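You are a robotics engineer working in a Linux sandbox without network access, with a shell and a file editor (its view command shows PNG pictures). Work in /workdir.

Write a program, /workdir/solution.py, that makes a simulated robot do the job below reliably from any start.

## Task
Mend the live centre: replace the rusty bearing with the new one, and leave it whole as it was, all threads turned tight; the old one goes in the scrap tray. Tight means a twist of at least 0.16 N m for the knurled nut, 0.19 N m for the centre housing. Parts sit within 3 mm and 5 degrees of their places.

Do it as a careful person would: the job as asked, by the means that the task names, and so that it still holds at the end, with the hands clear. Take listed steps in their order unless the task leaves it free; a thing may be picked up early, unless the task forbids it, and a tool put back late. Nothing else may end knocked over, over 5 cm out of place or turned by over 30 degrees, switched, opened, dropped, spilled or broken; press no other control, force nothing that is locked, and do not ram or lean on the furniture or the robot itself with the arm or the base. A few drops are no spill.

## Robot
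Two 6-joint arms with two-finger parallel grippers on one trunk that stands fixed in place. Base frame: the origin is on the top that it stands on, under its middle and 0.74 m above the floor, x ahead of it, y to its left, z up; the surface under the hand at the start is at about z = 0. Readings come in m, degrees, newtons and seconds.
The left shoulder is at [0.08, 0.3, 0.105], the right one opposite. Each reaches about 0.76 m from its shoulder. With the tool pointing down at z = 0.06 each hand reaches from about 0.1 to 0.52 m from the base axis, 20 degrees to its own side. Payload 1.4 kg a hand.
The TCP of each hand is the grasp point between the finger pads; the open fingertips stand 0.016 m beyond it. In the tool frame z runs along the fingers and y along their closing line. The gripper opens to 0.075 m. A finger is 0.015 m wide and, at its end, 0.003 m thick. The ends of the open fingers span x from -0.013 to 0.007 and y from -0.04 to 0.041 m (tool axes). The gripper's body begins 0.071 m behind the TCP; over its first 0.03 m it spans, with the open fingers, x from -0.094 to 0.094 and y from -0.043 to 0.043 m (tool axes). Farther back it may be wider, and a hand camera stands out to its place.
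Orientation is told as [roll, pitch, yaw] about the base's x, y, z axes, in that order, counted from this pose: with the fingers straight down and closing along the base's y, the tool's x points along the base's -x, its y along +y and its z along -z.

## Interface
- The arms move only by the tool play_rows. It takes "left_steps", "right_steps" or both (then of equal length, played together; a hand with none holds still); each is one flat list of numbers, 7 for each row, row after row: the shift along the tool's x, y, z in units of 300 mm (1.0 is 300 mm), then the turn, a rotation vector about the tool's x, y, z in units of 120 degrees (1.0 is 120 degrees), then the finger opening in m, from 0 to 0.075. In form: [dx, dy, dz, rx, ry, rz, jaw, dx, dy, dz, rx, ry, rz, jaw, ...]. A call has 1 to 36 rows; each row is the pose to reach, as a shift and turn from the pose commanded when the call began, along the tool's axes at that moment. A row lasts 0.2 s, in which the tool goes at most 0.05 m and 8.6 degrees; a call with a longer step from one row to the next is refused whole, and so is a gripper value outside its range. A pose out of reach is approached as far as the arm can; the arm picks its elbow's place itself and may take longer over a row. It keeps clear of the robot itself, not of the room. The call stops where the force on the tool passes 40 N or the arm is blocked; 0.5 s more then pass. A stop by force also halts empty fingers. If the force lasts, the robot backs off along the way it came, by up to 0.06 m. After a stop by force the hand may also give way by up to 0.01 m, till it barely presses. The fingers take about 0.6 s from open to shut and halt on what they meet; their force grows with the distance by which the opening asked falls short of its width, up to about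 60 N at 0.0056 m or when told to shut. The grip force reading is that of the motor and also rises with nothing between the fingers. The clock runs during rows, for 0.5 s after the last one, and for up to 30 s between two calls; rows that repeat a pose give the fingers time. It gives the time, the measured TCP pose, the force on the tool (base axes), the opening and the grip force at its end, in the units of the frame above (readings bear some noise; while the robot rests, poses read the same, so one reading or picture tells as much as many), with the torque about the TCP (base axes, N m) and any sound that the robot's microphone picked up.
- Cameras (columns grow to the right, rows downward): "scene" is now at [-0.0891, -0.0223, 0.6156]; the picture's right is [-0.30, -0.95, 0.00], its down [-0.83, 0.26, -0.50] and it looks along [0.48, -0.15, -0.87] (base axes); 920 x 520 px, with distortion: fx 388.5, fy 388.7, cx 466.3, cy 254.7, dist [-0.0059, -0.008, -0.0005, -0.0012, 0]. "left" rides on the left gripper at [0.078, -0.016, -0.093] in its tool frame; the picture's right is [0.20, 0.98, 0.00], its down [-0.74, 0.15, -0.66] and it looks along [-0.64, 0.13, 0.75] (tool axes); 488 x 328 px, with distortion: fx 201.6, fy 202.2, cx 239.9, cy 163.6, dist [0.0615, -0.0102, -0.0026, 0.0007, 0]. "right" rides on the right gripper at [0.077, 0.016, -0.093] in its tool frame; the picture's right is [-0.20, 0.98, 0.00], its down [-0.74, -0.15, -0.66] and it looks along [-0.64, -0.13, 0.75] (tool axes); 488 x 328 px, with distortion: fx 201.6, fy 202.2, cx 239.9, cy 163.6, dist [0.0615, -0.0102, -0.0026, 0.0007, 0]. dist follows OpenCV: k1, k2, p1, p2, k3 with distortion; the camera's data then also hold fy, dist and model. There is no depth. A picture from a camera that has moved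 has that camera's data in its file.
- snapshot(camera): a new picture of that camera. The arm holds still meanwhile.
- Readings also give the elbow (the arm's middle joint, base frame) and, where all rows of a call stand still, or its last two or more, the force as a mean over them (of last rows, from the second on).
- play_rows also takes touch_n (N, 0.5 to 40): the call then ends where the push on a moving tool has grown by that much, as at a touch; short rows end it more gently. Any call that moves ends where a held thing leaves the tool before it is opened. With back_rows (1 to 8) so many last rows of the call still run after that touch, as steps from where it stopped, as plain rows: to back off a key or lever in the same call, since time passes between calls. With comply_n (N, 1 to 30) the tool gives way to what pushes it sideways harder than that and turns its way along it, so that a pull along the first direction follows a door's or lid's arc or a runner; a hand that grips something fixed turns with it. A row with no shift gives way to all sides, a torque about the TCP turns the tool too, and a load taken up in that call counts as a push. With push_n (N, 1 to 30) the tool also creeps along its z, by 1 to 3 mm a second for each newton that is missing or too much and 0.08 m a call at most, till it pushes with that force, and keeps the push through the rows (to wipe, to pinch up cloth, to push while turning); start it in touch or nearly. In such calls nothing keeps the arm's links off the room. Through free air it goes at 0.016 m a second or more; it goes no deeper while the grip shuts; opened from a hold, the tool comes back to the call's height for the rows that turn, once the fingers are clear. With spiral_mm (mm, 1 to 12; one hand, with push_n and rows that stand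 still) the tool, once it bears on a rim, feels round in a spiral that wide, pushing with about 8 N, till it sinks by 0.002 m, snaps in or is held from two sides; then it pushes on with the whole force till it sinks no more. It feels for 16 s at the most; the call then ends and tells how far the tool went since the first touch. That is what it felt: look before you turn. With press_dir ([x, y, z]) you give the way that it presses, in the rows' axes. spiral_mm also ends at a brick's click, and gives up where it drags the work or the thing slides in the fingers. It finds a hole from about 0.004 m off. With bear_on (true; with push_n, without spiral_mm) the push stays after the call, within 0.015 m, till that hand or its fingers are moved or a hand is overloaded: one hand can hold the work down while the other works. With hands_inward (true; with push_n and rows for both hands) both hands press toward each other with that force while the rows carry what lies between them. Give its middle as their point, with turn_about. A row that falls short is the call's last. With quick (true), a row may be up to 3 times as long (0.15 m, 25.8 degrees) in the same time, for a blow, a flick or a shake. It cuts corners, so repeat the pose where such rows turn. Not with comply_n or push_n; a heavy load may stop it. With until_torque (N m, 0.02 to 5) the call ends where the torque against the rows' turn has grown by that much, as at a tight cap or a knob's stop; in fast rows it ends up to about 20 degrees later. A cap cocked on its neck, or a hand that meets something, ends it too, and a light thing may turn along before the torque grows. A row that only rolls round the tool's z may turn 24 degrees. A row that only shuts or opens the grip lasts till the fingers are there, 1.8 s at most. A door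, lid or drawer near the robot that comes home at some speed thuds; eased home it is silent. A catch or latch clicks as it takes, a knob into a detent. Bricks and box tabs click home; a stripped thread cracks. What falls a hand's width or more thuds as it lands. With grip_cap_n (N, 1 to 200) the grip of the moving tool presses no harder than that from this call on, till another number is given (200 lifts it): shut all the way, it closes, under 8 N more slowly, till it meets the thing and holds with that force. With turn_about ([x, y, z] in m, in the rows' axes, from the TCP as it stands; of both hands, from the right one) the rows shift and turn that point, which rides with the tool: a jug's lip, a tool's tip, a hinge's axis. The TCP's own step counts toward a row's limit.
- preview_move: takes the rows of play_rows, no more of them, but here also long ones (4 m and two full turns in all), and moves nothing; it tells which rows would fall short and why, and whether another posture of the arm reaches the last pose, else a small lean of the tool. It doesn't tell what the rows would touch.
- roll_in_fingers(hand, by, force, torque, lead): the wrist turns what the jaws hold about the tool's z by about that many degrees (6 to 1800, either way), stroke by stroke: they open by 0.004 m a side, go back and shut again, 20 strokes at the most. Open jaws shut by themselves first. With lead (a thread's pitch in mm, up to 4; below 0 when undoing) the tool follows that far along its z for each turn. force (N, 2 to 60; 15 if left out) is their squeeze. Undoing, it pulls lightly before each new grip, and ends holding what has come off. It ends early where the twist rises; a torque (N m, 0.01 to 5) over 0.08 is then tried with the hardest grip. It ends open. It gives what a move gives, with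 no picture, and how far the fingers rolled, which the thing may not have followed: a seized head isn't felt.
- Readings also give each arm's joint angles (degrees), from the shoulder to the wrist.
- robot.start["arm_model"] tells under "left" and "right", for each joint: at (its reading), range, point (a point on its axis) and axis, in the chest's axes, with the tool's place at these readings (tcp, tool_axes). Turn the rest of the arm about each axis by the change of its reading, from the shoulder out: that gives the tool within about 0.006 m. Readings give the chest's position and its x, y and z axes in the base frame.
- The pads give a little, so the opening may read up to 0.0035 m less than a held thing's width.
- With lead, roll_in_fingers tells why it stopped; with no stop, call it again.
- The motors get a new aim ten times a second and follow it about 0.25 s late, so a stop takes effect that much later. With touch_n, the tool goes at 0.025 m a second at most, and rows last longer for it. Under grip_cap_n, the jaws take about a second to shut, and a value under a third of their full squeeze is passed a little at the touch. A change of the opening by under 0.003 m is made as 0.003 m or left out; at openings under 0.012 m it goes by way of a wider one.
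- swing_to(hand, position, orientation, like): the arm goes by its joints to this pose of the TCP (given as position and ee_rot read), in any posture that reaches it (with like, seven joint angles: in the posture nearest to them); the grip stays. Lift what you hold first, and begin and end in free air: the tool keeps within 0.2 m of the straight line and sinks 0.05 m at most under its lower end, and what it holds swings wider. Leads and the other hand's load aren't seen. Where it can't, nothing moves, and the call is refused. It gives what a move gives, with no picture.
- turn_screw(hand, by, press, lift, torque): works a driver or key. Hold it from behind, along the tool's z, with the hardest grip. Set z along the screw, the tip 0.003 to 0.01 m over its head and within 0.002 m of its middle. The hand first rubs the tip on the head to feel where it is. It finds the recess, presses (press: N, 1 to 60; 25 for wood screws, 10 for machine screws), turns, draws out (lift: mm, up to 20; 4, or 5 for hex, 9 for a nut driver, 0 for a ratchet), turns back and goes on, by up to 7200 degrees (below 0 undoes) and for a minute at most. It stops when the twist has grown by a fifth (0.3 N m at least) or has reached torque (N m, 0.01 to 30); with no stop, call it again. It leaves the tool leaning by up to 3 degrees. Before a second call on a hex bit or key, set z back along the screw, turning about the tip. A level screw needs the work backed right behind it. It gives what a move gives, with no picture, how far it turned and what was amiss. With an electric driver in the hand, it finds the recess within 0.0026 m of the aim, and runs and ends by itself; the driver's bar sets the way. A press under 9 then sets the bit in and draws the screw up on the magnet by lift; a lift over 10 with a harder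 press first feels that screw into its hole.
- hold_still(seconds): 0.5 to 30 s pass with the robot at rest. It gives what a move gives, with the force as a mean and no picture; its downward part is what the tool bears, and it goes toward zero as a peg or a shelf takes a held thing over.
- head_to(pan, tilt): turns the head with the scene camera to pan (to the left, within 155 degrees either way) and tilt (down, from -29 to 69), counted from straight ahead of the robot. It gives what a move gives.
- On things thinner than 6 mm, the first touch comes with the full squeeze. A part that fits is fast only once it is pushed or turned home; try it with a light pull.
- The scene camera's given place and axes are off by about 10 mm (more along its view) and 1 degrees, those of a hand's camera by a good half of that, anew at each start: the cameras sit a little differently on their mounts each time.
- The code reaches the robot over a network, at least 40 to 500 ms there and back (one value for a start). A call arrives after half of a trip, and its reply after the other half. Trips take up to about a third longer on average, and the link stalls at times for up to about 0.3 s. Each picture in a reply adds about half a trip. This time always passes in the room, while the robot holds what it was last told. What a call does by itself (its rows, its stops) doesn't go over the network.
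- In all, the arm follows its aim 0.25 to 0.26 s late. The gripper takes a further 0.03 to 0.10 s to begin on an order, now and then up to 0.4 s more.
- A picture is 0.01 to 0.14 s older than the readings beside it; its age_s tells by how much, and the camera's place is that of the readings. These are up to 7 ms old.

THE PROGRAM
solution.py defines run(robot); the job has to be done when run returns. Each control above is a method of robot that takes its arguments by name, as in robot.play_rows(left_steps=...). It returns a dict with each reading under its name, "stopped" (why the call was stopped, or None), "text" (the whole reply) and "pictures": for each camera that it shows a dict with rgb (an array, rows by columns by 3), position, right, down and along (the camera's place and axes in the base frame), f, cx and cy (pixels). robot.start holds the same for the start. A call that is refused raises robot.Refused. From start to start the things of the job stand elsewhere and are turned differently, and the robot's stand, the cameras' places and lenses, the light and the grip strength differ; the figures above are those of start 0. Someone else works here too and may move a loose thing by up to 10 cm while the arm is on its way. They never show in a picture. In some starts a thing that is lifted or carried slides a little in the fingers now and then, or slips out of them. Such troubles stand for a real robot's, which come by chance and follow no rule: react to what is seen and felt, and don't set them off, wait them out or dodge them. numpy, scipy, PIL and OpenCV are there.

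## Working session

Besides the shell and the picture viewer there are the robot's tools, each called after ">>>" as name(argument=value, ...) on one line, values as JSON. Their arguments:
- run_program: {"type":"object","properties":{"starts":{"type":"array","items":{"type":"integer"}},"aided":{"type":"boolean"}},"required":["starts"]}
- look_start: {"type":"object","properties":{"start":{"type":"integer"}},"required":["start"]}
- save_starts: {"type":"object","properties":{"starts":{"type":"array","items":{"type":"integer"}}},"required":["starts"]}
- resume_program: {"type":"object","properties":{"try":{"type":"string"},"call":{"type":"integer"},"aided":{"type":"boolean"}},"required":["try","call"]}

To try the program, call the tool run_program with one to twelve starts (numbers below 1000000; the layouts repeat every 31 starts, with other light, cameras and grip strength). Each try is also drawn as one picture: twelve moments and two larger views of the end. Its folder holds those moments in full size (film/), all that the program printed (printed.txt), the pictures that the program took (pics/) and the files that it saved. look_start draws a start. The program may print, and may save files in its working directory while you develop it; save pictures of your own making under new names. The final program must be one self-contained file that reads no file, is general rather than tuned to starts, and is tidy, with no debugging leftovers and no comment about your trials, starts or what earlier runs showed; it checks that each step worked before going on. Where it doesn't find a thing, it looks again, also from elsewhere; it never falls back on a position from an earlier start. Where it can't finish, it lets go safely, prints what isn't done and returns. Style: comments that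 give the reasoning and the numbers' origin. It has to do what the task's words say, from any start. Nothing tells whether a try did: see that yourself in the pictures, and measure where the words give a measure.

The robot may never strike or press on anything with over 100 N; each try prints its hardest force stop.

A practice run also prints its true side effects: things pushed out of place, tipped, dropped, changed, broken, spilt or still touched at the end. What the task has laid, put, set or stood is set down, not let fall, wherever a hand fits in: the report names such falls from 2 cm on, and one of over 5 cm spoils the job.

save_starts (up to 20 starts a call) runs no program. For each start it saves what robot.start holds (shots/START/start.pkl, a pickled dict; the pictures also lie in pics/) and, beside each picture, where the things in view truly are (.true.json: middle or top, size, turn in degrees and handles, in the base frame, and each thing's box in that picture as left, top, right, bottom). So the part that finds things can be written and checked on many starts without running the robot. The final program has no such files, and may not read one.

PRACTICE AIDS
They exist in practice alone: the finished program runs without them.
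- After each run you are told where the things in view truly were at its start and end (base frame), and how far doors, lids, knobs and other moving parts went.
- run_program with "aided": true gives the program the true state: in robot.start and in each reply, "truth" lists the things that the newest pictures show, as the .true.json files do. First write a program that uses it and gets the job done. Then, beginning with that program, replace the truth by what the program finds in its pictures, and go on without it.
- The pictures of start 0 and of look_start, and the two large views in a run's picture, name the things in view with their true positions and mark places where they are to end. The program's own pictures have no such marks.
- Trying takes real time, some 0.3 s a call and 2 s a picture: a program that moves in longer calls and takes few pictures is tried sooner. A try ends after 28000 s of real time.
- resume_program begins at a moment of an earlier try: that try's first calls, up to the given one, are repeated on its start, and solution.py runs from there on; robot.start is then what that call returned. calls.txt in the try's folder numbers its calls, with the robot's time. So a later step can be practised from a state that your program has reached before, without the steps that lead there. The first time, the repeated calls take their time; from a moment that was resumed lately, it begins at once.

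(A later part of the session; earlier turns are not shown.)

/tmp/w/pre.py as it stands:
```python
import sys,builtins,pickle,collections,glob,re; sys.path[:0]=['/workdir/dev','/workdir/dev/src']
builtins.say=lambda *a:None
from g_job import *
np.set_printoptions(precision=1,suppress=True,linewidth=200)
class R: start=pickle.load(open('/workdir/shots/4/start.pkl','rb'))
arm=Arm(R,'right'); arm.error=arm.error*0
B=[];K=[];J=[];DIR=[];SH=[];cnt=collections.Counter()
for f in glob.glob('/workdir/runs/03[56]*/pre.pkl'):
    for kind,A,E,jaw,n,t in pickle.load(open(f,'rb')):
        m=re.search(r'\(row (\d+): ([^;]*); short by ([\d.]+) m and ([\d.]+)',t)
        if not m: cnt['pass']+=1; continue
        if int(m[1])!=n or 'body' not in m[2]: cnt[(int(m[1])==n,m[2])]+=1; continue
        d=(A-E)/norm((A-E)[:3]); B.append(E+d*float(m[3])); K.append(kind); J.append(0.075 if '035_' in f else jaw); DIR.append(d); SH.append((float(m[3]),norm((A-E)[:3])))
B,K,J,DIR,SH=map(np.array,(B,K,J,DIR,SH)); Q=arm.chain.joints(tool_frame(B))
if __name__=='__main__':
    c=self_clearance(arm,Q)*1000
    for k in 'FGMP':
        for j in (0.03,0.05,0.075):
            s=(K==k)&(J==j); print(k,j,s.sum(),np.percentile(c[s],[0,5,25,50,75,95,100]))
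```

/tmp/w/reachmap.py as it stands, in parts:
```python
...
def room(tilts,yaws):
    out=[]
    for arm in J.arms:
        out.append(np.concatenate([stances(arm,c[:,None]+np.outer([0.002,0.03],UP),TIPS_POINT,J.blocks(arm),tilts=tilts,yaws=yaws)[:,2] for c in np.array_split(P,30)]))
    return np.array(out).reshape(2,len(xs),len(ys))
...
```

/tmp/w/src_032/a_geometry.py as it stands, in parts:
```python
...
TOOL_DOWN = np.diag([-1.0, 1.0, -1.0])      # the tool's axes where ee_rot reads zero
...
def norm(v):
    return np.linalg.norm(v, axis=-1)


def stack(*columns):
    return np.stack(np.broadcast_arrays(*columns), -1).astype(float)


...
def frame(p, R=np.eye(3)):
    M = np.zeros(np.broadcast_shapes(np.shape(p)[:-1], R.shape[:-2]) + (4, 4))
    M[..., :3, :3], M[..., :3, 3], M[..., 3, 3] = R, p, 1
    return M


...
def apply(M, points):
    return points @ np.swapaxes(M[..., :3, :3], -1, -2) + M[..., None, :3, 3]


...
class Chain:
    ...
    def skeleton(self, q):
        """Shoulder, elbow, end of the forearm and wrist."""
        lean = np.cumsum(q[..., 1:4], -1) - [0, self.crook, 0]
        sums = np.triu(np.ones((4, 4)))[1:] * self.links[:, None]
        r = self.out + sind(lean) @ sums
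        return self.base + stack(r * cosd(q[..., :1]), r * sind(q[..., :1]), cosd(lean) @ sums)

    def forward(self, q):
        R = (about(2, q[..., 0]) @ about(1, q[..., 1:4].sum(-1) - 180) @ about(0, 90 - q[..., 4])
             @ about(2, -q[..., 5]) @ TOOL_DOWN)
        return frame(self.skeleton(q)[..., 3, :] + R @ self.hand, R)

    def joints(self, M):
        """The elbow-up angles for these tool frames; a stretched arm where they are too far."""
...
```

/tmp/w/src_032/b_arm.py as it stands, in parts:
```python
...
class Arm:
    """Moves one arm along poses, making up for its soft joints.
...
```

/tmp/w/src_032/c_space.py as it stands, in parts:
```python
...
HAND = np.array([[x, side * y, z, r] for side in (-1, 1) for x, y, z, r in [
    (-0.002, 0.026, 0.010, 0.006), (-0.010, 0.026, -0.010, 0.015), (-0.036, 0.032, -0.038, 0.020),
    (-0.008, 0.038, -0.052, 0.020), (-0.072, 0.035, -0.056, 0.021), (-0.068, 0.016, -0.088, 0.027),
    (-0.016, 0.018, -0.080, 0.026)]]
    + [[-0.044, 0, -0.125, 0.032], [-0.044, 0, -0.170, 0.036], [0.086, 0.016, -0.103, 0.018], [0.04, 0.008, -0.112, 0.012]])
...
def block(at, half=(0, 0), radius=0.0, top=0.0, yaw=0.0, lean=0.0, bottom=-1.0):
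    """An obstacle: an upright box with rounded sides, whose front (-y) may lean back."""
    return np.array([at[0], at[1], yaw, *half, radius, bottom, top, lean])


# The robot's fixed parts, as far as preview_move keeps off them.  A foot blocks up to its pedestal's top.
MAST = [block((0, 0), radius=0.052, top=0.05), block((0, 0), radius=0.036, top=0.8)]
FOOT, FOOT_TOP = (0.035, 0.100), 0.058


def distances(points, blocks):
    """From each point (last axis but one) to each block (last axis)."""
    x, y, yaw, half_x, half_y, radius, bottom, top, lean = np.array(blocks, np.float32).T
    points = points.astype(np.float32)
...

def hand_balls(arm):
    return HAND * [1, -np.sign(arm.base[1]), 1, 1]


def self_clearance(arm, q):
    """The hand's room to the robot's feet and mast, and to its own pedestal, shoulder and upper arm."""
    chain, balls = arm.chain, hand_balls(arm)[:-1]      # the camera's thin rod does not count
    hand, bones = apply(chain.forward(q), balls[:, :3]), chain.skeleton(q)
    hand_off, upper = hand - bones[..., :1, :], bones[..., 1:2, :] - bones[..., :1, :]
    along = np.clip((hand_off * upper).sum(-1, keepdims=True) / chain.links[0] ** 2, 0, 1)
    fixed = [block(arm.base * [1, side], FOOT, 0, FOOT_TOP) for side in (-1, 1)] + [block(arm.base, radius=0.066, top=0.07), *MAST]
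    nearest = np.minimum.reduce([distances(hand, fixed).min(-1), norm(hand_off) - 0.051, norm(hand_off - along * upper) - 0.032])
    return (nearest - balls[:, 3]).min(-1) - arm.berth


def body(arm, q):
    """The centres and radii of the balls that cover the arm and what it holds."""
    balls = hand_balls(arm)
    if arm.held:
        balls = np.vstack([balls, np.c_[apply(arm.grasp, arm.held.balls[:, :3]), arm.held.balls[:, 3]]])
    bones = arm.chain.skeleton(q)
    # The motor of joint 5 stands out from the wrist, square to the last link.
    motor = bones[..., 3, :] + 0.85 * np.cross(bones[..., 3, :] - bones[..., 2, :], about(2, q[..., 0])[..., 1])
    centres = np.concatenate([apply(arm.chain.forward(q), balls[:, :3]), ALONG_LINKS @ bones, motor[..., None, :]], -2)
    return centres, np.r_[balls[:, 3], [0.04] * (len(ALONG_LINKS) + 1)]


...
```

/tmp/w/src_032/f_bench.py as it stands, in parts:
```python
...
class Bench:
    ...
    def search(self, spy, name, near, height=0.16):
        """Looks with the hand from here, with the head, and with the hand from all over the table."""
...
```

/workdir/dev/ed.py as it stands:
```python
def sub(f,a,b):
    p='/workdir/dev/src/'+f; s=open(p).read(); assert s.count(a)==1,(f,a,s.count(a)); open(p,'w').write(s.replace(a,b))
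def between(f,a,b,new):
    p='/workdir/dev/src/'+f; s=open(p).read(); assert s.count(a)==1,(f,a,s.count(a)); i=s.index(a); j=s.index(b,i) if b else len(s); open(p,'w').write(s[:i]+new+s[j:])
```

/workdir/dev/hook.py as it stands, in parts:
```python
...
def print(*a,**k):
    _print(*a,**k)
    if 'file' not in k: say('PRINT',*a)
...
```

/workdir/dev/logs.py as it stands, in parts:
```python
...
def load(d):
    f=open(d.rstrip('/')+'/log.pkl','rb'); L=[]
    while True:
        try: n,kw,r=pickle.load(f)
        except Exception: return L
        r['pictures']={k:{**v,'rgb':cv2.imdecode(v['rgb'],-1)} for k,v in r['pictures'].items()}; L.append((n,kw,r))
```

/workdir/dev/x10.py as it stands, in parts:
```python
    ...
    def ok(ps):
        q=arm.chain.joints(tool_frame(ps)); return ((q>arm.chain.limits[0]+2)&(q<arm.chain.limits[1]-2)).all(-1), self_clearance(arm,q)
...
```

```bash
cd /workdir/runs; n=$(grep -n "PRINT New bearing: the new bearing slipped" 032_start101/out.txt | head -1 | cut -d: -f1); sed -n "$((n-8)),$((n+130))p" 032_start101/out.txt | grep -v "fixture \[\|snapshot" | cut -c1-190 | awk 'NR<42 || /PRINT|T |loose|spy/'
```

```text
  held new bearing [0.97: o0.97 c1.00 t0.52] [-0.0005, 0.0, -0.0002, -0.0001, 0.0003, 0.0] tint [-0.46 -1.14 -0.09]
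  taken [-2.99  0.04 20.74]
    #241 t=400.7 play_ l n=3 p=[142.2, 234.2, 46.7] e=[-1.1, 18.3, 1.1] F=[-0.7, -1.0, -3.1] Tz=0.06 o=0.0331 g=33.1 
        T new bearing [0.139, 0.234, 0.034] tilt 1 z [0.028, 0.04]
=== new bearing: mount
  stance yaw_rel 70 tilt -20 room 16
    #242 t=403.6 play_ l n=7 p=[195.4, 100.2, 167.4] e=[-7.1, 11.1, 6.9] F=[0.0, -0.4, 1.0] Tz=0.01 o=0.0 g=39.9 ['heard: thud', 'stopped in row 6 (left hand): the held thing left the tool; 
        T new bearing [0.22, 0.31, 0.006] tilt 0 z [0.0, 0.011]
PRINT New bearing: the new bearing slipped out; trying again.
=== new bearing: mount
    #243 t=404.4 swing l n=0 p=[195.5, 100.4, 167.4] e=[-7.1, 11.1, 6.9] F=[0.0, -0.6, -0.1] Tz=-0.03 o=0.0 g=40.6 
    #244 t=406.0 play_ l n=3 p=[193.8, 99.1, 167.4] e=[-4.3, 9.1, 7.4] F=[-1.8, 1.9, -2.5] Tz=-0.07 o=0.0549 g=0.1 
    #245 t=407.2 head_ r n=0 p=[272.6, -246.7, 407.8] e=[3.5, -64.8, 8.7] F=[-0.8, 0.3, 0.1] Tz=0.0 o=0.0403 g=0.0 
  feet [1.00: o1.00 c1.00 t1.00] [-0.0021, -0.0018, -0.013, -0.0014, -0.008, -0.0025]
  stance yaw_rel 0 tilt 0 room 18
    #247 t=409.7 play_ l n=7 p=[187.6, 87.6, 158.3] e=[-0.7, -0.7, -59.4] F=[0.2, 0.0, 0.8] Tz=0.05 o=0.0498 g=0.1 
    #248 t=411.1 play_ l n=4 p=[188.8, 86.5, 132.4] e=[-0.5, -0.9, -59.9] F=[1.4, -3.1, 0.8] Tz=0.04 o=0.0498 g=0.1 
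    #250 t=414.0 play_ l n=3 p=[190.0, 87.0, 131.4] e=[0.4, -1.2, -59.3] F=[1.8, -1.3, 2.4] Tz=0.04 o=0.0146 g=30.4 
    #251 t=415.4 play_ l n=3 p=[191.6, 88.3, 131.1] e=[0.1, -1.1, -59.2] F=[-0.1, -3.0, 0.8] Tz=0.03 o=0.0497 g=0.2 
    #252 t=416.4 play_ l n=2 p=[190.0, 86.8, 118.7] e=[-0.1, -1.3, -59.8] F=[1.5, -2.8, 1.4] Tz=0.03 o=0.0497 g=0.0 
    #254 t=419.6 play_ l n=3 p=[191.0, 87.6, 118.5] e=[-0.4, -1.3, -59.6] F=[0.4, -4.4, 2.3] Tz=-0.02 o=0.0146 g=29.9 
    #255 t=421.0 play_ l n=3 p=[191.5, 88.1, 118.4] e=[-0.1, -1.3, -59.6] F=[0.9, -1.5, 1.4] Tz=0.03 o=0.0497 g=0.1 
    #256 t=422.0 play_ l n=2 p=[189.4, 86.5, 103.3] e=[-0.1, -1.4, -59.3] F=[0.7, 0.4, 2.5] Tz=-0.02 o=0.0497 g=0.0 
    #258 t=424.7 play_ l n=3 p=[190.1, 86.2, 102.6] e=[0.1, -1.5, -59.1] F=[1.5, -0.7, 6.1] Tz=-0.03 o=0.0147 g=29.8 
    #259 t=426.1 play_ l n=3 p=[190.8, 86.7, 102.4] e=[-0.2, -1.5, -59.1] F=[-0.5, 0.0, 1.2] Tz=0.04 o=0.0497 g=0.1 
    #260 t=427.1 play_ l n=2 p=[189.5, 85.5, 87.8] e=[-0.2, -1.3, -59.8] F=[0.8, 0.4, 1.0] Tz=0.06 o=0.0497 g=0.0 
    #262 t=429.8 play_ l n=3 p=[190.9, 85.6, 86.8] e=[-0.3, -1.5, -59.5] F=[-0.7, -0.7, 4.7] Tz=0.01 o=0.0147 g=29.0 
    #263 t=431.2 play_ l n=3 p=[191.1, 85.8, 86.7] e=[-0.3, -1.4, -59.6] F=[-0.9, -0.8, 1.8] Tz=0.02 o=0.0497 g=0.0 
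    #264 t=432.2 play_ l n=2 p=[188.6, 85.1, 70.2] e=[-0.3, -1.1, -59.6] F=[0.3, 0.3, 1.4] Tz=0.0 o=0.0497 g=0.1 
    #266 t=434.1 play_ l n=3 p=[190.2, 86.0, 69.5] e=[-0.3, -1.2, -59.4] F=[-0.5, -1.5, 6.5] Tz=0.09 o=0.0363 g=32.9 
    #267 t=435.6 play_ l n=3 p=[190.5, 85.8, 69.4] e=[-0.3, -1.3, -59.5] F=[0.0, -1.1, 1.8] Tz=0.05 o=0.0503 g=0.0 
    #268 t=436.6 play_ l n=2 p=[190.5, 87.0, 71.6] e=[-0.4, -1.0, -59.7] F=[0.4, 0.1, -2.0] Tz=0.08 o=0.0503 g=0.1 
    #270 t=439.2 play_ l n=3 p=[190.4, 86.8, 71.9] e=[-0.5, -1.1, -59.6] F=[-1.3, -1.3, -0.5] Tz=0.08 o=0.0147 g=33.0 
    #271 t=440.6 play_ l n=3 p=[190.5, 86.6, 71.9] e=[-0.5, -1.1, -59.6] F=[0.6, -0.7, -1.0] Tz=0.0 o=0.0497 g=0.1 
    #272 t=441.6 play_ l n=2 p=[188.1, 86.4, 71.1] e=[-0.5, -0.9, -59.5] F=[1.2, -2.6, 0.5] Tz=-0.03 o=0.0497 g=0.0 
    #274 t=444.8 play_ l n=3 p=[188.3, 87.9, 71.3] e=[0.2, -0.7, -59.2] F=[3.9, -1.9, -0.4] Tz=-0.05 o=0.0147 g=29.4 
    #275 t=446.3 play_ l n=3 p=[189.1, 88.5, 71.1] e=[-0.1, -0.8, -59.1] F=[0.4, -1.9, 0.4] Tz=0.02 o=0.0497 g=0.1 
    #276 t=447.3 play_ l n=2 p=[190.6, 85.5, 69.9] e=[-0.3, -1.4, -59.6] F=[-0.2, 0.0, 1.4] Tz=0.02 o=0.0497 g=0.2 
    #278 t=449.3 play_ l n=3 p=[190.6, 85.0, 69.9] e=[-0.3, -1.6, -59.6] F=[-0.7, -0.8, 6.9] Tz=0.09 o=0.0363 g=34.2 
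    #279 t=450.8 play_ l n=3 p=[190.8, 85.3, 69.8] e=[-0.3, -1.6, -59.7] F=[0.2, -1.6, 1.0] Tz=0.01 o=0.0503 g=0.0 
    #280 t=451.8 play_ l n=2 p=[190.0, 85.9, 70.9] e=[-0.4, -1.1, -59.0] F=[-2.2, 3.5, -2.0] Tz=-0.03 o=0.0503 g=0.1 
PRINT New bearing: it does not come off; trying again.
PRINT New bearing: the fingers shut to 26 mm, which is not its width; trying again.
PRINT Looking for the new bearing.
  spy new bearing [0.16: o0.16 c0.18 t0.24] [0.2213, 0.1377, 0.0001, 0.0] tint [-0.56 -0.35 -0.08]
  spy new bearing [1.00: o1.00 c0.87 t0.85] [0.2201, 0.3092, 0.0, 0.0] tint [ 0.01 -0.68 -0.1 ]
  loose new bearing [1.00: o1.00 c1.00 t0.62] [0.2203, 0.312, -0.001, -0.0] off [ 0.13  2.8  -0.97] tint [-0.26 -1.16 -0.1 ]
```

```bash
cd /workdir/runs; n=$(grep -n "PRINT New bearing: the fingers shut to 53" 032_start69/out.txt | head -1 | cut -d: -f1); sed -n "$((n-12)),$((n+3))p" 032_start69/out.txt | cut -c1-250; echo; grep -B4 -A1 "would meet" 032_start61/out.txt | cut -c1-300
```

```text
    #196 snapshot scene
  feet [0.98: o0.98 c0.93 t1.00] [-0.0005, -0.0014, -0.0003, -0.0023, -0.005, -0.0138]
=== new bearing: mount
  stance yaw_rel -90 tilt 0 room 2
    #197 t=341.9 play_ r n=15 p=[138.4, -185.3, 46.7] e=[3.7, 1.0, -42.3] F=[1.1, -1.0, 1.3] Tz=-0.02 o=0.0528 g=0.1 
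    #198 snapshot right
  loose new bearing [1.00: o1.00 c1.00 t0.67] [0.145, -0.2002, 0.0006, 0.0] off [ 0.52 -0.9   0.57] tint [-0.55 -1.09 -0.12]
    #199 t=343.7 play_ r n=5 p=[142.4, -188.9, 24.0] e=[3.5, -0.2, -42.2] F=[-1.0, 0.8, 1.3] Tz=-0.04 o=0.0528 g=0.1 
    #200 t=344.5 play_ r n=4 p=[141.7, -189.4, 21.2] e=[3.5, -0.3, -42.2] F=[-0.3, 0.4, 2.4] Tz=0.0 o=0.0528 g=0.1 ["right hand out of reach, approached as far as the arm can: row 1 (row 1: the arm would meet the robot's body; short by 0.004 m and 1.
  touch: over 4.6 depth 5 side [-1.59 -1.02]
    #201 t=345.4 swing r n=0 p=[142.1, -188.7, 21.4] e=[3.6, -0.2, -42.1] F=[-0.3, 0.7, 0.3] Tz=-0.02 o=0.0528 g=0.0 
    #202 t=346.2 play_ r n=3 p=[142.1, -188.8, 21.5] e=[3.6, -0.2, -42.2] F=[0.5, 1.5, 0.5] Tz=0.03 o=0.0528 g=0.1 ["right hand out of reach, approached as far as the arm can: row 1 (row 1: the arm would meet the robot's body; short by 0.005 m and 0.
PRINT New bearing: the fingers shut to 53 mm, which is not its width; trying again.
=== new bearing: mount
    #203 t=347.0 swing r n=0 p=[141.8, -188.5, 21.5] e=[3.6, -0.2, -42.0] F=[0.0, -1.2, 0.6] Tz=-0.01 o=0.0528 g=0.0 
    #204 t=348.4 play_ r n=3 p=[142.5, -188.2, 21.4] e=[4.5, -0.4, -41.9] F=[-0.7, 2.0, 0.3] Tz=-0.04 o=0.055 g=0.0 

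  stance yaw_rel 40 tilt 10 room 6
    #199 t=353.4 play_ r n=15 p=[90.0, -156.3, 44.5] e=[1.4, -6.0, 128.8] F=[1.3, -1.5, 1.8] Tz=0.02 o=0.0528 g=0.0 
    #200 snapshot right
  loose new bearing [1.00: o1.00 c1.00 t0.68] [0.0661, -0.1363, 0.0001, 0.0] off [-0.3   0.64  0.06] tint [-0.41 -1.09 -0.11]
    #201 t=354.5 play_ r n=5 p=[89.5, -155.3, 41.8] e=[1.6, -5.9, 128.8] F=[-0.5, 0.7, 2.0] Tz=-0.01 o=0.0528 g=0.1 ["right hand out of reach, approached as far as the arm can: row 1 (row 1: the arm would meet the robot's body; short by 0.009 m and 1.0 degrees)"]
PRINT New bearing: the arm would meet the robot's own body; trying again.
=== new bearing: mount
--
  feet [0.98: o0.98 c0.86 t1.00] [0.0025, 0.0004, 0.0084, -0.0038, 0.0095, -0.0131]
  watch [0.52: o0.69 c0.34 t0.48] [-0.0863, -0.0917, 0.0007, 0.0]
=== centre housing: mount
  stance yaw_rel 15 tilt 35 room 21
    #407 t=666.0 play_ r n=13 p=[-53.3, -117.7, 205.2] e=[-1.0, -11.5, 131.6] F=[0.4, -0.4, -2.4] Tz=-0.04 o=0.0603 g=0.0 ["right hand out of reach, approached as far as the arm can: row 11 (row 11: the arm would meet the robot's body; short by 0.009 m and 3.0 degrees)"]
PRINT Centre housing: the arm would meet the robot's own body; trying again.
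=== centre housing: mount
    #408 t=666.8 swing r n=0 p=[-55.5, -117.8, 206.6] e=[-1.3, -12.0, 133.1] F=[-1.4, 0.0, 0.6] Tz=0.03 o=0.0603 g=0.0 
    #409 t=667.6 play_ r n=2 p=[-53.9, -116.7, 206.8] e=[-1.2, -11.9, 132.5] F=[-0.3, 0.4, -0.3] Tz=-0.01 o=0.0603 g=0.0 ["right hand out of reach, approached as far as the arm can: row 1 (row 1: the arm would meet the robot's body; short by 0.007 m and 3.0 degrees)"]
    #410 t=668.7 head_ r n=0 p=[-53.8, -116.8, 206.7] e=[-1.2, -11.9, 132.5] F=[-0.8, -0.1, 0.7] Tz=0.04 o=0.0603 g=0.0 
    #411 snapshot scene
  feet [0.96: o0.96 c0.90 t1.00] [0.0026, 0.0002, 0.0085, -0.004, 0.0092, -0.0132]
  stance yaw_rel 25 tilt 35 room 14
    #412 t=670.0 swing r n=0 p=[-54.0, -116.8, 206.8] e=[-1.3, -12.0, 132.6] F=[0.1, 1.1, 0.5] Tz=0.01 o=0.0603 g=0.1 
    #413 t=670.8 play_ r n=4 p=[-54.0, -116.8, 206.8] e=[-1.3, -12.0, 132.6] F=[-0.5, -0.4, 0.1] Tz=-0.07 o=0.0603 g=0.0 ["right hand out of reach, approached as far as the arm can: row 1 (row 1: the arm would meet the robot's body; short by 0.012 m and 6.0 degrees)"]
PRINT Centre housing: the arm would meet the robot's own body; trying again.
=== centre housing: mount
--
    #416 t=673.7 head_ r n=0 p=[-53.6, -116.6, 206.8] e=[-1.1, -11.9, 132.4] F=[0.3, -1.8, -0.8] Tz=-0.04 o=0.0603 g=0.1 
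    #417 snapshot scene
  feet [0.96: o0.96 c0.90 t1.00] [0.0028, 0.0002, 0.0084, -0.0039, 0.0089, -0.0133]
  stance yaw_rel -65 tilt 35 room 3
    #418 t=677.0 play_ r n=11 p=[-55.1, -106.3, 195.9] e=[0.8, -17.7, 61.5] F=[-0.6, -1.0, 1.9] Tz=0.02 o=0.0603 g=0.1 ["right hand out of reach, approached as far as the arm can: row 10 (row 10: the arm would meet the robot's body; short by 0.004 m and 1.0 degrees)"]
    #419 snapshot right
```

```bash
cd /workdir/dev; cat > /tmp/w/e3.py <<'EOF'
import sys; sys.path.insert(0,'/workdir/dev')
from ed import *
sub('c_space.py','''# The robot's fixed parts, as far as preview_move keeps off them.  A foot blocks up to its pedestal's top.
MAST = [block((0, 0), radius=0.052, top=0.05), block((0, 0), radius=0.036, top=0.8)]
FOOT, FOOT_TOP = (0.035, 0.100), 0.058
''','''# The robot's fixed parts, as far as preview_move keeps off them.  A foot blocks up to its pedestal's top.
MAST = [block((0, 0), radius=0.052, top=0.05), block((0, 0), radius=0.036, top=0.8)]
FOOT, FOOT_TOP = (0.035, 0.100), 0.058
# Between a hand and its own arm it keeps more room.  To about 4 mm, preview_move keeps these corners of
# the camera and of the fingers (open by 0.053) out of the shapes in self_clearance.
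CORNERS = np.array([[111, 12, -139], [95, 40, -121], [87, 1, -112]] + [[x, side * y, z] for side in (-1, 1) for x, y, z in [
    (15, 32, -4), (-3, 42, -4), (-30, 49, -28), (10, 47, -32), (10, 57, -60), (-2, 59, -64), (-31, 61, -60), (-89, 65, -60)]]) / 1000
''')
between('c_space.py','''def self_clearance(arm, q):''','''def body(arm, q):''','''def self_clearance(arm, q):
    """The hand's room to its own foot, shoulder and upper arm."""
    corners, bones = apply(arm.chain.forward(q), CORNERS * [1, -np.sign(arm.base[1]), 1]), arm.chain.skeleton(q)
    off, upper = corners - bones[..., :1, :], bones[..., 1:2, :] - bones[..., :1, :]
    along = np.clip((off * upper).sum(-1, keepdims=True) / arm.chain.links[0] ** 2, 0, 1)
    beyond = np.abs(corners - np.r_[arm.base, 0]) - [*FOOT, 0.075]
    foot = norm(beyond.clip(min=0)) + beyond.max(-1).clip(max=0) - 0.001
    return np.minimum.reduce([foot, norm(corners - np.r_[arm.base, 0.099]) - 0.063, norm(off - along * upper) - 0.0445]).min(-1) - arm.berth


''')
between('c_space.py','''def hand_balls(arm):''','''def self_clearance''','')
sub('c_space.py','''    balls = hand_balls(arm)
''','''    balls = HAND * [1, -np.sign(arm.base[1]), 1, 1]
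''')
EOF
python3 /tmp/w/e3.py; cat > /tmp/w/balks.py <<'EOF'
import sys,builtins,glob,pickle; sys.path[:0]=['/workdir/dev','/workdir/dev/src']
builtins.say=lambda *a:None
from g_job import *
np.set_printoptions(precision=1,suppress=True,linewidth=200)
import re
class R: start=pickle.load(open('/workdir/shots/4/start.pkl','rb'))
arms={s[0]:Arm(R,s) for s in ('left','right')}; ok=[]
for f in sorted(glob.glob('/workdir/runs/03[012]_*/out.txt')):
    out=[]
    for l in open(f):
        m=re.search(r'#\d+ t=\S+ play_ (.) n=\d+ p=(\[.*?\]) e=(\[.*?\]) .* o=(\S+)',l)
        if not m: continue
        arm=arms[m[1]]; q=arm.chain.joints(frame(np.array(eval(m[2]))/1000,Rotation.from_euler('xyz',eval(m[3]),degrees=True).as_matrix()@TOOL_DOWN))
        sc=self_clearance(arm,q)*1000
        if 'would meet' in l:
            c,r=body(arm,q); out.append((round(sc),round(float((distances(c,MAST).min(-1)-r).min())*1000),round(float(m[4])*1000)))
        elif sc<0: ok.append((f.split('/')[-2],round(sc),round(float(m[4])*1000)))
    if out: print(f.split('/')[-2],out[:14])
import collections
print(collections.Counter(o[0] for o in ok)); print(sorted(ok,key=lambda o:o[1])[:20])
EOF
python3 /tmp/w/balks.py
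```

```text
030_start69 [(0, 97, 53)]
031_start35 [(2, 26, 53), (0, 9, 53)]
031_start55 [(95, 10, 53), (94, 10, 53), (92, 10, 53), (91, 10, 53)]
031_start61 [(4, 31, 53), (3, 31, 53), (4, 32, 53), (4, 31, 53), (123, 15, 60), (120, 14, 60), (118, 15, 60)]
031_start69 [(0, 97, 53)]
032_start35 [(6, 10, 53), (6, -1, 53), (6, 2, 53), (8, 1, 53), (-2, 6, 53), (-2, 5, 56), (-2, 5, 56), (-3, 4, 53), (0, 3, 53), (-2, 2, 56), (-2, 3, 56), (-2, 3, 56), (-3, 2, 53), (-3, 2, 53)]
032_start55 [(124, 13, 52)]
032_start61 [(4, 32, 53), (52, 27, 60), (53, 28, 60), (53, 29, 60), (123, 18, 60)]
032_start69 [(2, 96, 53), (2, 96, 53)]
Counter({'032_start35': 6, '030_start69': 1, '031_start35': 1, '031_start69': 1})
[('032_start35', -3, 53), ('032_start35', -3, 56), ('032_start35', -2, 56), ('032_start35', -2, 56), ('031_start35', -1, 34), ('032_start35', -1, 56), ('032_start35', -1, 56), ('030_start69', 0, 33), ('031_start69', 0, 33)]
```

```bash
cd /workdir/dev; cat > /tmp/w/mast.py <<'EOF'
import sys; sys.path.insert(0,'/tmp/w')
from pre import *
s=K=='M'; Q,J,B=Q[s],J[s],B[s]
c,r=body(arm,Q); d=distances(c,MAST)-r[:,None]; own=self_clearance(arm,Q)*1000; m=d.min((1,2))*1000; k=d.min(2).argmin(1)
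for kk in np.unique(k):
    t=(k==kk)&(own>10); 
    if t.any(): print(kk,t.sum(),np.percentile(m[t],[0,10,50,90,100]), 'open<=50:',np.percentile(m[t&(J<0.06)],[50,100]) if (t&(J<0.06)).any() else '')
for i in np.flatnonzero((m>12)&(own>10))[:14]: print(B[i]*[1e3,1e3,1e3,1,1],J[i],k[i],m[i].round(),c[i,k[i]]*1000)
arms={s[0]:Arm(R,s) for s in ('left','right')}
for f in sorted(glob.glob('/workdir/runs/03[12]_start[56][51]/out.txt')):
    for l in open(f):
        mm=re.search(r'#\d+ t=\S+ play_ (.) n=\d+ p=(\[.*?\]) e=(\[.*?\]) .* o=(\S+)',l)
        if not mm or 'would meet' not in l: continue
        a=arms[mm[1]]; q=a.chain.joints(frame(np.array(eval(mm[2]))/1000,Rotation.from_euler('xyz',eval(mm[3]),degrees=True).as_matrix()@TOOL_DOWN))
        if self_clearance(a,q)<0.01: continue
        c,r=body(a,q); d=(distances(c,MAST)-r[:,None]).min(1); o=d.argsort()[:3]; print(f[-20:-8],mm[1],mm[2],mm[3],q,[(int(i),round(d[i]*1000),(c[i]*1000).round().tolist()) for i in o])
EOF
python3 /tmp/w/mast.py
```

```text
0 3 [-6.  -4.2  3.   6.8  7.7] open<=50: [-1.5  3. ]
1 1 [8. 8. 8. 8. 8.] open<=50: 
2 1 [7.8 7.8 7.8 7.8 7.8] open<=50: 
3 1 [8.8 8.8 8.8 8.8 8.8] open<=50: 
4 8 [-10.4  -5.2  -1.3   0.6   1.3] open<=50: [-1.5 -1.5]
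5 15 [-27.  -27.  -27.   -4.4  -0.9] open<=50: [-27.   -0.9]
8 8 [-10.8  -8.4  10.3  12.3  13.9] open<=50: [-7.4  2.9]
9 31 [-20.  -18.    5.    6.6   8.4] open<=50: [-9.7 -2.8]
10 103 [-20.  -20.   -1.2   8.7  10.8] open<=50: [-12.7   4.8]
11 74 [-21.  -21.   -1.7   7.3  22. ] open<=50: [-7.5  8.7]
12 23 [-27.  -27.  -22.4  14.6  26.8] open<=50: [-24.4  18.2]
13 14 [-26.  -26.  -25.3 -20.3 -20.1] open<=50: [-23.1 -20.1]
14 1 [-32. -32. -32. -32. -32.] open<=50: [-32. -32.]
15 3 [-36.  -34.8 -30.  -27.6 -27. ] open<=50: [-30. -30.]
16 118 [-18.  -18.  -18.   -5.6   7. ] open<=50: [-18.    3.5]
17 16 [-12.  -12.  -12.   -7.1   6.8] open<=50: [-12.   -6.1]
22 1 [-5.6 -5.6 -5.6 -5.6 -5.6] open<=50: 
23 10 [-40.  -36.4 -28.8  -6.8   0.8] open<=50: [-29.5  -7.7]
24 22 [-40.  -40.  -37.7 -30.  -27.1] open<=50: [-37.9 -27.1]
25 88 [-40.  -40.  -29.4  -4.9  17. ] open<=50: [-23.1  17. ]
[-124.5  -83.7   70.2   28.1    0. ] 0.05 12 18.0 [-72.  -37.6 158.2]
[ -98.2 -125.1  110.1   25.     0. ] 0.075 11 22.0 [-47.8 -62.9 166.1]
[ -84.5 -128.8   65.8   39.1    0. ] 0.03 25 17.0 [-80.9 -46.  232.1]
[-132.7  -87.6  114.8   26.     0. ] 0.075 12 27.0 [-78.6 -43.4 202.8]
[ 73.7 -63.   27.3  22.9   0. ] 0.075 8 14.0 [ 72.9 -35.2  37.3]
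[-127.8  -84.2   93.5   27.2    0. ] 0.075 12 21.0 [-74.6 -38.8 181.5]
/031_start55 r [75.0, -46.1, 37.4] [2.9, -0.6, 22.0] [ 77.7   2.  122.9  52.3  88.9  55.7] [(8, 10, [75.0, -19.0, 49.0]), (7, 12, [67.0, -21.0, 29.0]), (10, 13, [69.0, -11.0, 91.0])]
/031_start55 r [74.9, -46.3, 34.8] [3.1, -0.7, 22.0] [ 77.7   2.  123.6  51.5  88.8  55.7] [(8, 10, [75.0, -19.0, 46.0]), (7, 12, [67.0, -21.0, 26.0]), (10, 13, [69.0, -11.0, 89.0])]
/031_start55 r [74.3, -48.1, 30.8] [3.0, -0.6, 22.0] [ 77.7   2.1 124.5  50.6  88.8  55.7] [(8, 10, [74.0, -21.0, 42.0]), (7, 12, [66.0, -23.0, 22.0]), (10, 13, [68.0, -13.0, 85.0])]
/031_start55 r [74.2, -48.8, 27.7] [3.1, -0.7, 21.9] [ 77.7   2.1 125.3  49.7  88.8  55.8] [(8, 10, [74.0, -22.0, 39.0]), (7, 12, [66.0, -23.0, 19.0]), (10, 13, [68.0, -13.0, 82.0])]
/031_start61 r [-58.3, -106.3, 196.9] [1.9, -16.4, 56.5] [121.9 -11.2  97.   85.4 104.1  64.1] [(11, 15, [-57.0, -44.0, 272.0]), (12, 18, [-47.0, -66.0, 301.0]), (5, 22, [-20.0, -83.0, 300.0])]
/031_start61 r [-50.4, -107.6, 195.8] [-0.9, -18.8, 57.7] [122.9 -11.1  97.2  86.6 107.4  64.3] [(11, 14, [-54.0, -46.0, 271.0]), (12, 19, [-46.0, -68.0, 301.0]), (5, 24, [-19.0, -85.0, 301.0])]
/031_start61 r [-48.5, -108.3, 192.1] [-2.1, -20.6, 57.7] [124.3 -11.3  98.3  86.5 109.7  65.8] [(11, 15, [-54.0, -48.0, 269.0]), (12, 22, [-47.0, -70.0, 298.0]), (5, 27, [-20.0, -88.0, 299.0])]
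/032_start55 r [84.6, 31.9, 26.0] [2.4, -3.1, 71.0] [83.3 22.6 99.8 54.  88.3 12.3] [(16, 13, [44.0, -51.0, 125.0]), (8, 13, [63.0, 49.0, 38.0]), (10, 15, [52.0, 48.0, 80.0])]
/032_start61 r [-53.3, -117.7, 205.2] [-1.0, -11.5, 131.6] [123.  -10.5  94.7  84.3  89.3  -8.4] [(4, 27, [-67.0, -51.0, 275.0]), (2, 34, [-48.0, -76.0, 250.0]), (25, 37, [-96.0, -60.0, 389.0])]
/032_start61 r [-53.9, -116.7, 206.8] [-1.2, -11.9, 132.5] [123.2 -10.6  94.3  84.3  89.3  -9.1] [(4, 28, [-69.0, -51.0, 277.0]), (2, 34, [-49.0, -76.0, 252.0]), (25, 38, [-96.0, -61.0, 392.0])]
/032_start61 r [-54.0, -116.8, 206.8] [-1.3, -12.0, 132.6] [123.3 -10.7  94.4  84.2  89.4  -9.1] [(4, 29, [-69.0, -51.0, 277.0]), (2, 34, [-49.0, -76.0, 252.0]), (25, 38, [-96.0, -62.0, 392.0])]
/032_start61 r [-55.1, -106.3, 195.9] [0.8, -17.7, 61.5] [122.4 -11.7  97.7  84.5 105.   59.5] [(11, 18, [-61.0, -45.0, 272.0]), (12, 20, [-50.0, -66.0, 301.0]), (5, 21, [-22.0, -81.0, 300.0])]
```

```bash
cd /workdir/dev; cat > /tmp/w/mast2.py <<'EOF'
import sys; sys.path.insert(0,'/tmp/w')
from pre import *
from scipy.optimize import least_squares
s=(K=='M')&(self_clearance(arm,Q)>0.012); Q,J,B=Q[s],J[s],B[s]
c,r=body(arm,Q); T=arm.chain.forward(Q)
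for side,idx in ((-1,range(0,5)),(1,range(7,12))):
    for i in idx: c[:,i]+=T[:,:3,1]*side*(J[:,None]-0.04)/2
def dist(x):
    low=np.hypot(np.maximum(np.hypot(c[...,0]-x[0],c[...,1])-x[1],0),np.maximum(c[...,2]-x[2],0))+np.minimum(np.maximum(np.hypot(c[...,0]-x[0],c[...,1])-x[1],c[...,2]-x[2]),0)
    up=np.hypot(c[...,0]-x[3]-x[5]*(c[...,2]-0.15),c[...,1])-x[4]
    return np.stack([low,up],-1)-r[:,None]
for x0 in ([0,0.052,0.05,-0.03,0.036,0],[0,0.06,0.1,-0.02,0.03,-0.1],[0,0.06,0.03,-0.02,0.03,-0.1]):
    f=least_squares(lambda x:dist(x).min((1,2))*1000,x0,loss='cauchy',f_scale=5,x_scale=[.01]*5+[.1]); print(f.x*1000,np.percentile(f.fun,[0,2,10,50,90,98,100]),np.bincount(dist(f.x).min(1).argmin(1)))
d=dist(f.x); k=d.min(2).argmin(1); cc=c[np.arange(len(c)),k]
for kk in np.unique(k): print(kk,(k==kk).sum(),np.percentile(f.fun[k==kk],[0,50,100]),np.percentile(cc[k==kk,2],[0,100])*1000)
EOF
python3 /tmp/w/mast2.py
```

```text
[ -12.8   57.3   52.3  -18.3   18.  -412. ] [-12.1  -8.3  -5.9   0.1   7.5  12.8  19.6] [170 371]
[  -0.3   35.2   85.8  -18.7   18.  -410.3] [-11.6  -9.2  -6.5   0.1   6.8  12.1  18.6] [222 319]
[  -4.4   56.4   37.5  -18.7   18.9 -419. ] [-13.5  -8.9  -6.1  -0.    7.9  13.7  18.9] [ 96 445]
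0 13 [-13.5  -1.1  12.4] [  5.8 119.1]
1 3 [-2.   4.6  6.9] [26.  37.7]
4 37 [-5.   6.4 16. ] [ 72.  196.6]
5 9 [ 2.4  8.8 18.9] [100.4 215.5]
6 1 [0.5 0.5 0.5] [162.1 162.1]
7 92 [-10.    1.   13.7] [  5.8 188.3]
8 65 [-8.5 -1.7  7.3] [ 23.9 210.9]
9 39 [-10.2  -2.    4.8] [ 44.4 219.5]
10 45 [-10.4  -2.   10.1] [ 64.2 233.4]
11 81 [-8.7  1.5 15. ] [ 46.9 251.5]
12 16 [ 5.  10.4 18.5] [104. 256.]
16 102 [-10.3  -1.5   9.5] [105.3 265.5]
17 2 [2.2 4.  5.8] [117.1 152. ]
24 6 [-0.8  2.9 13.5] [256.3 310.5]
25 30 [-7.8 -0.9 13.5] [182.2 318.9]
```

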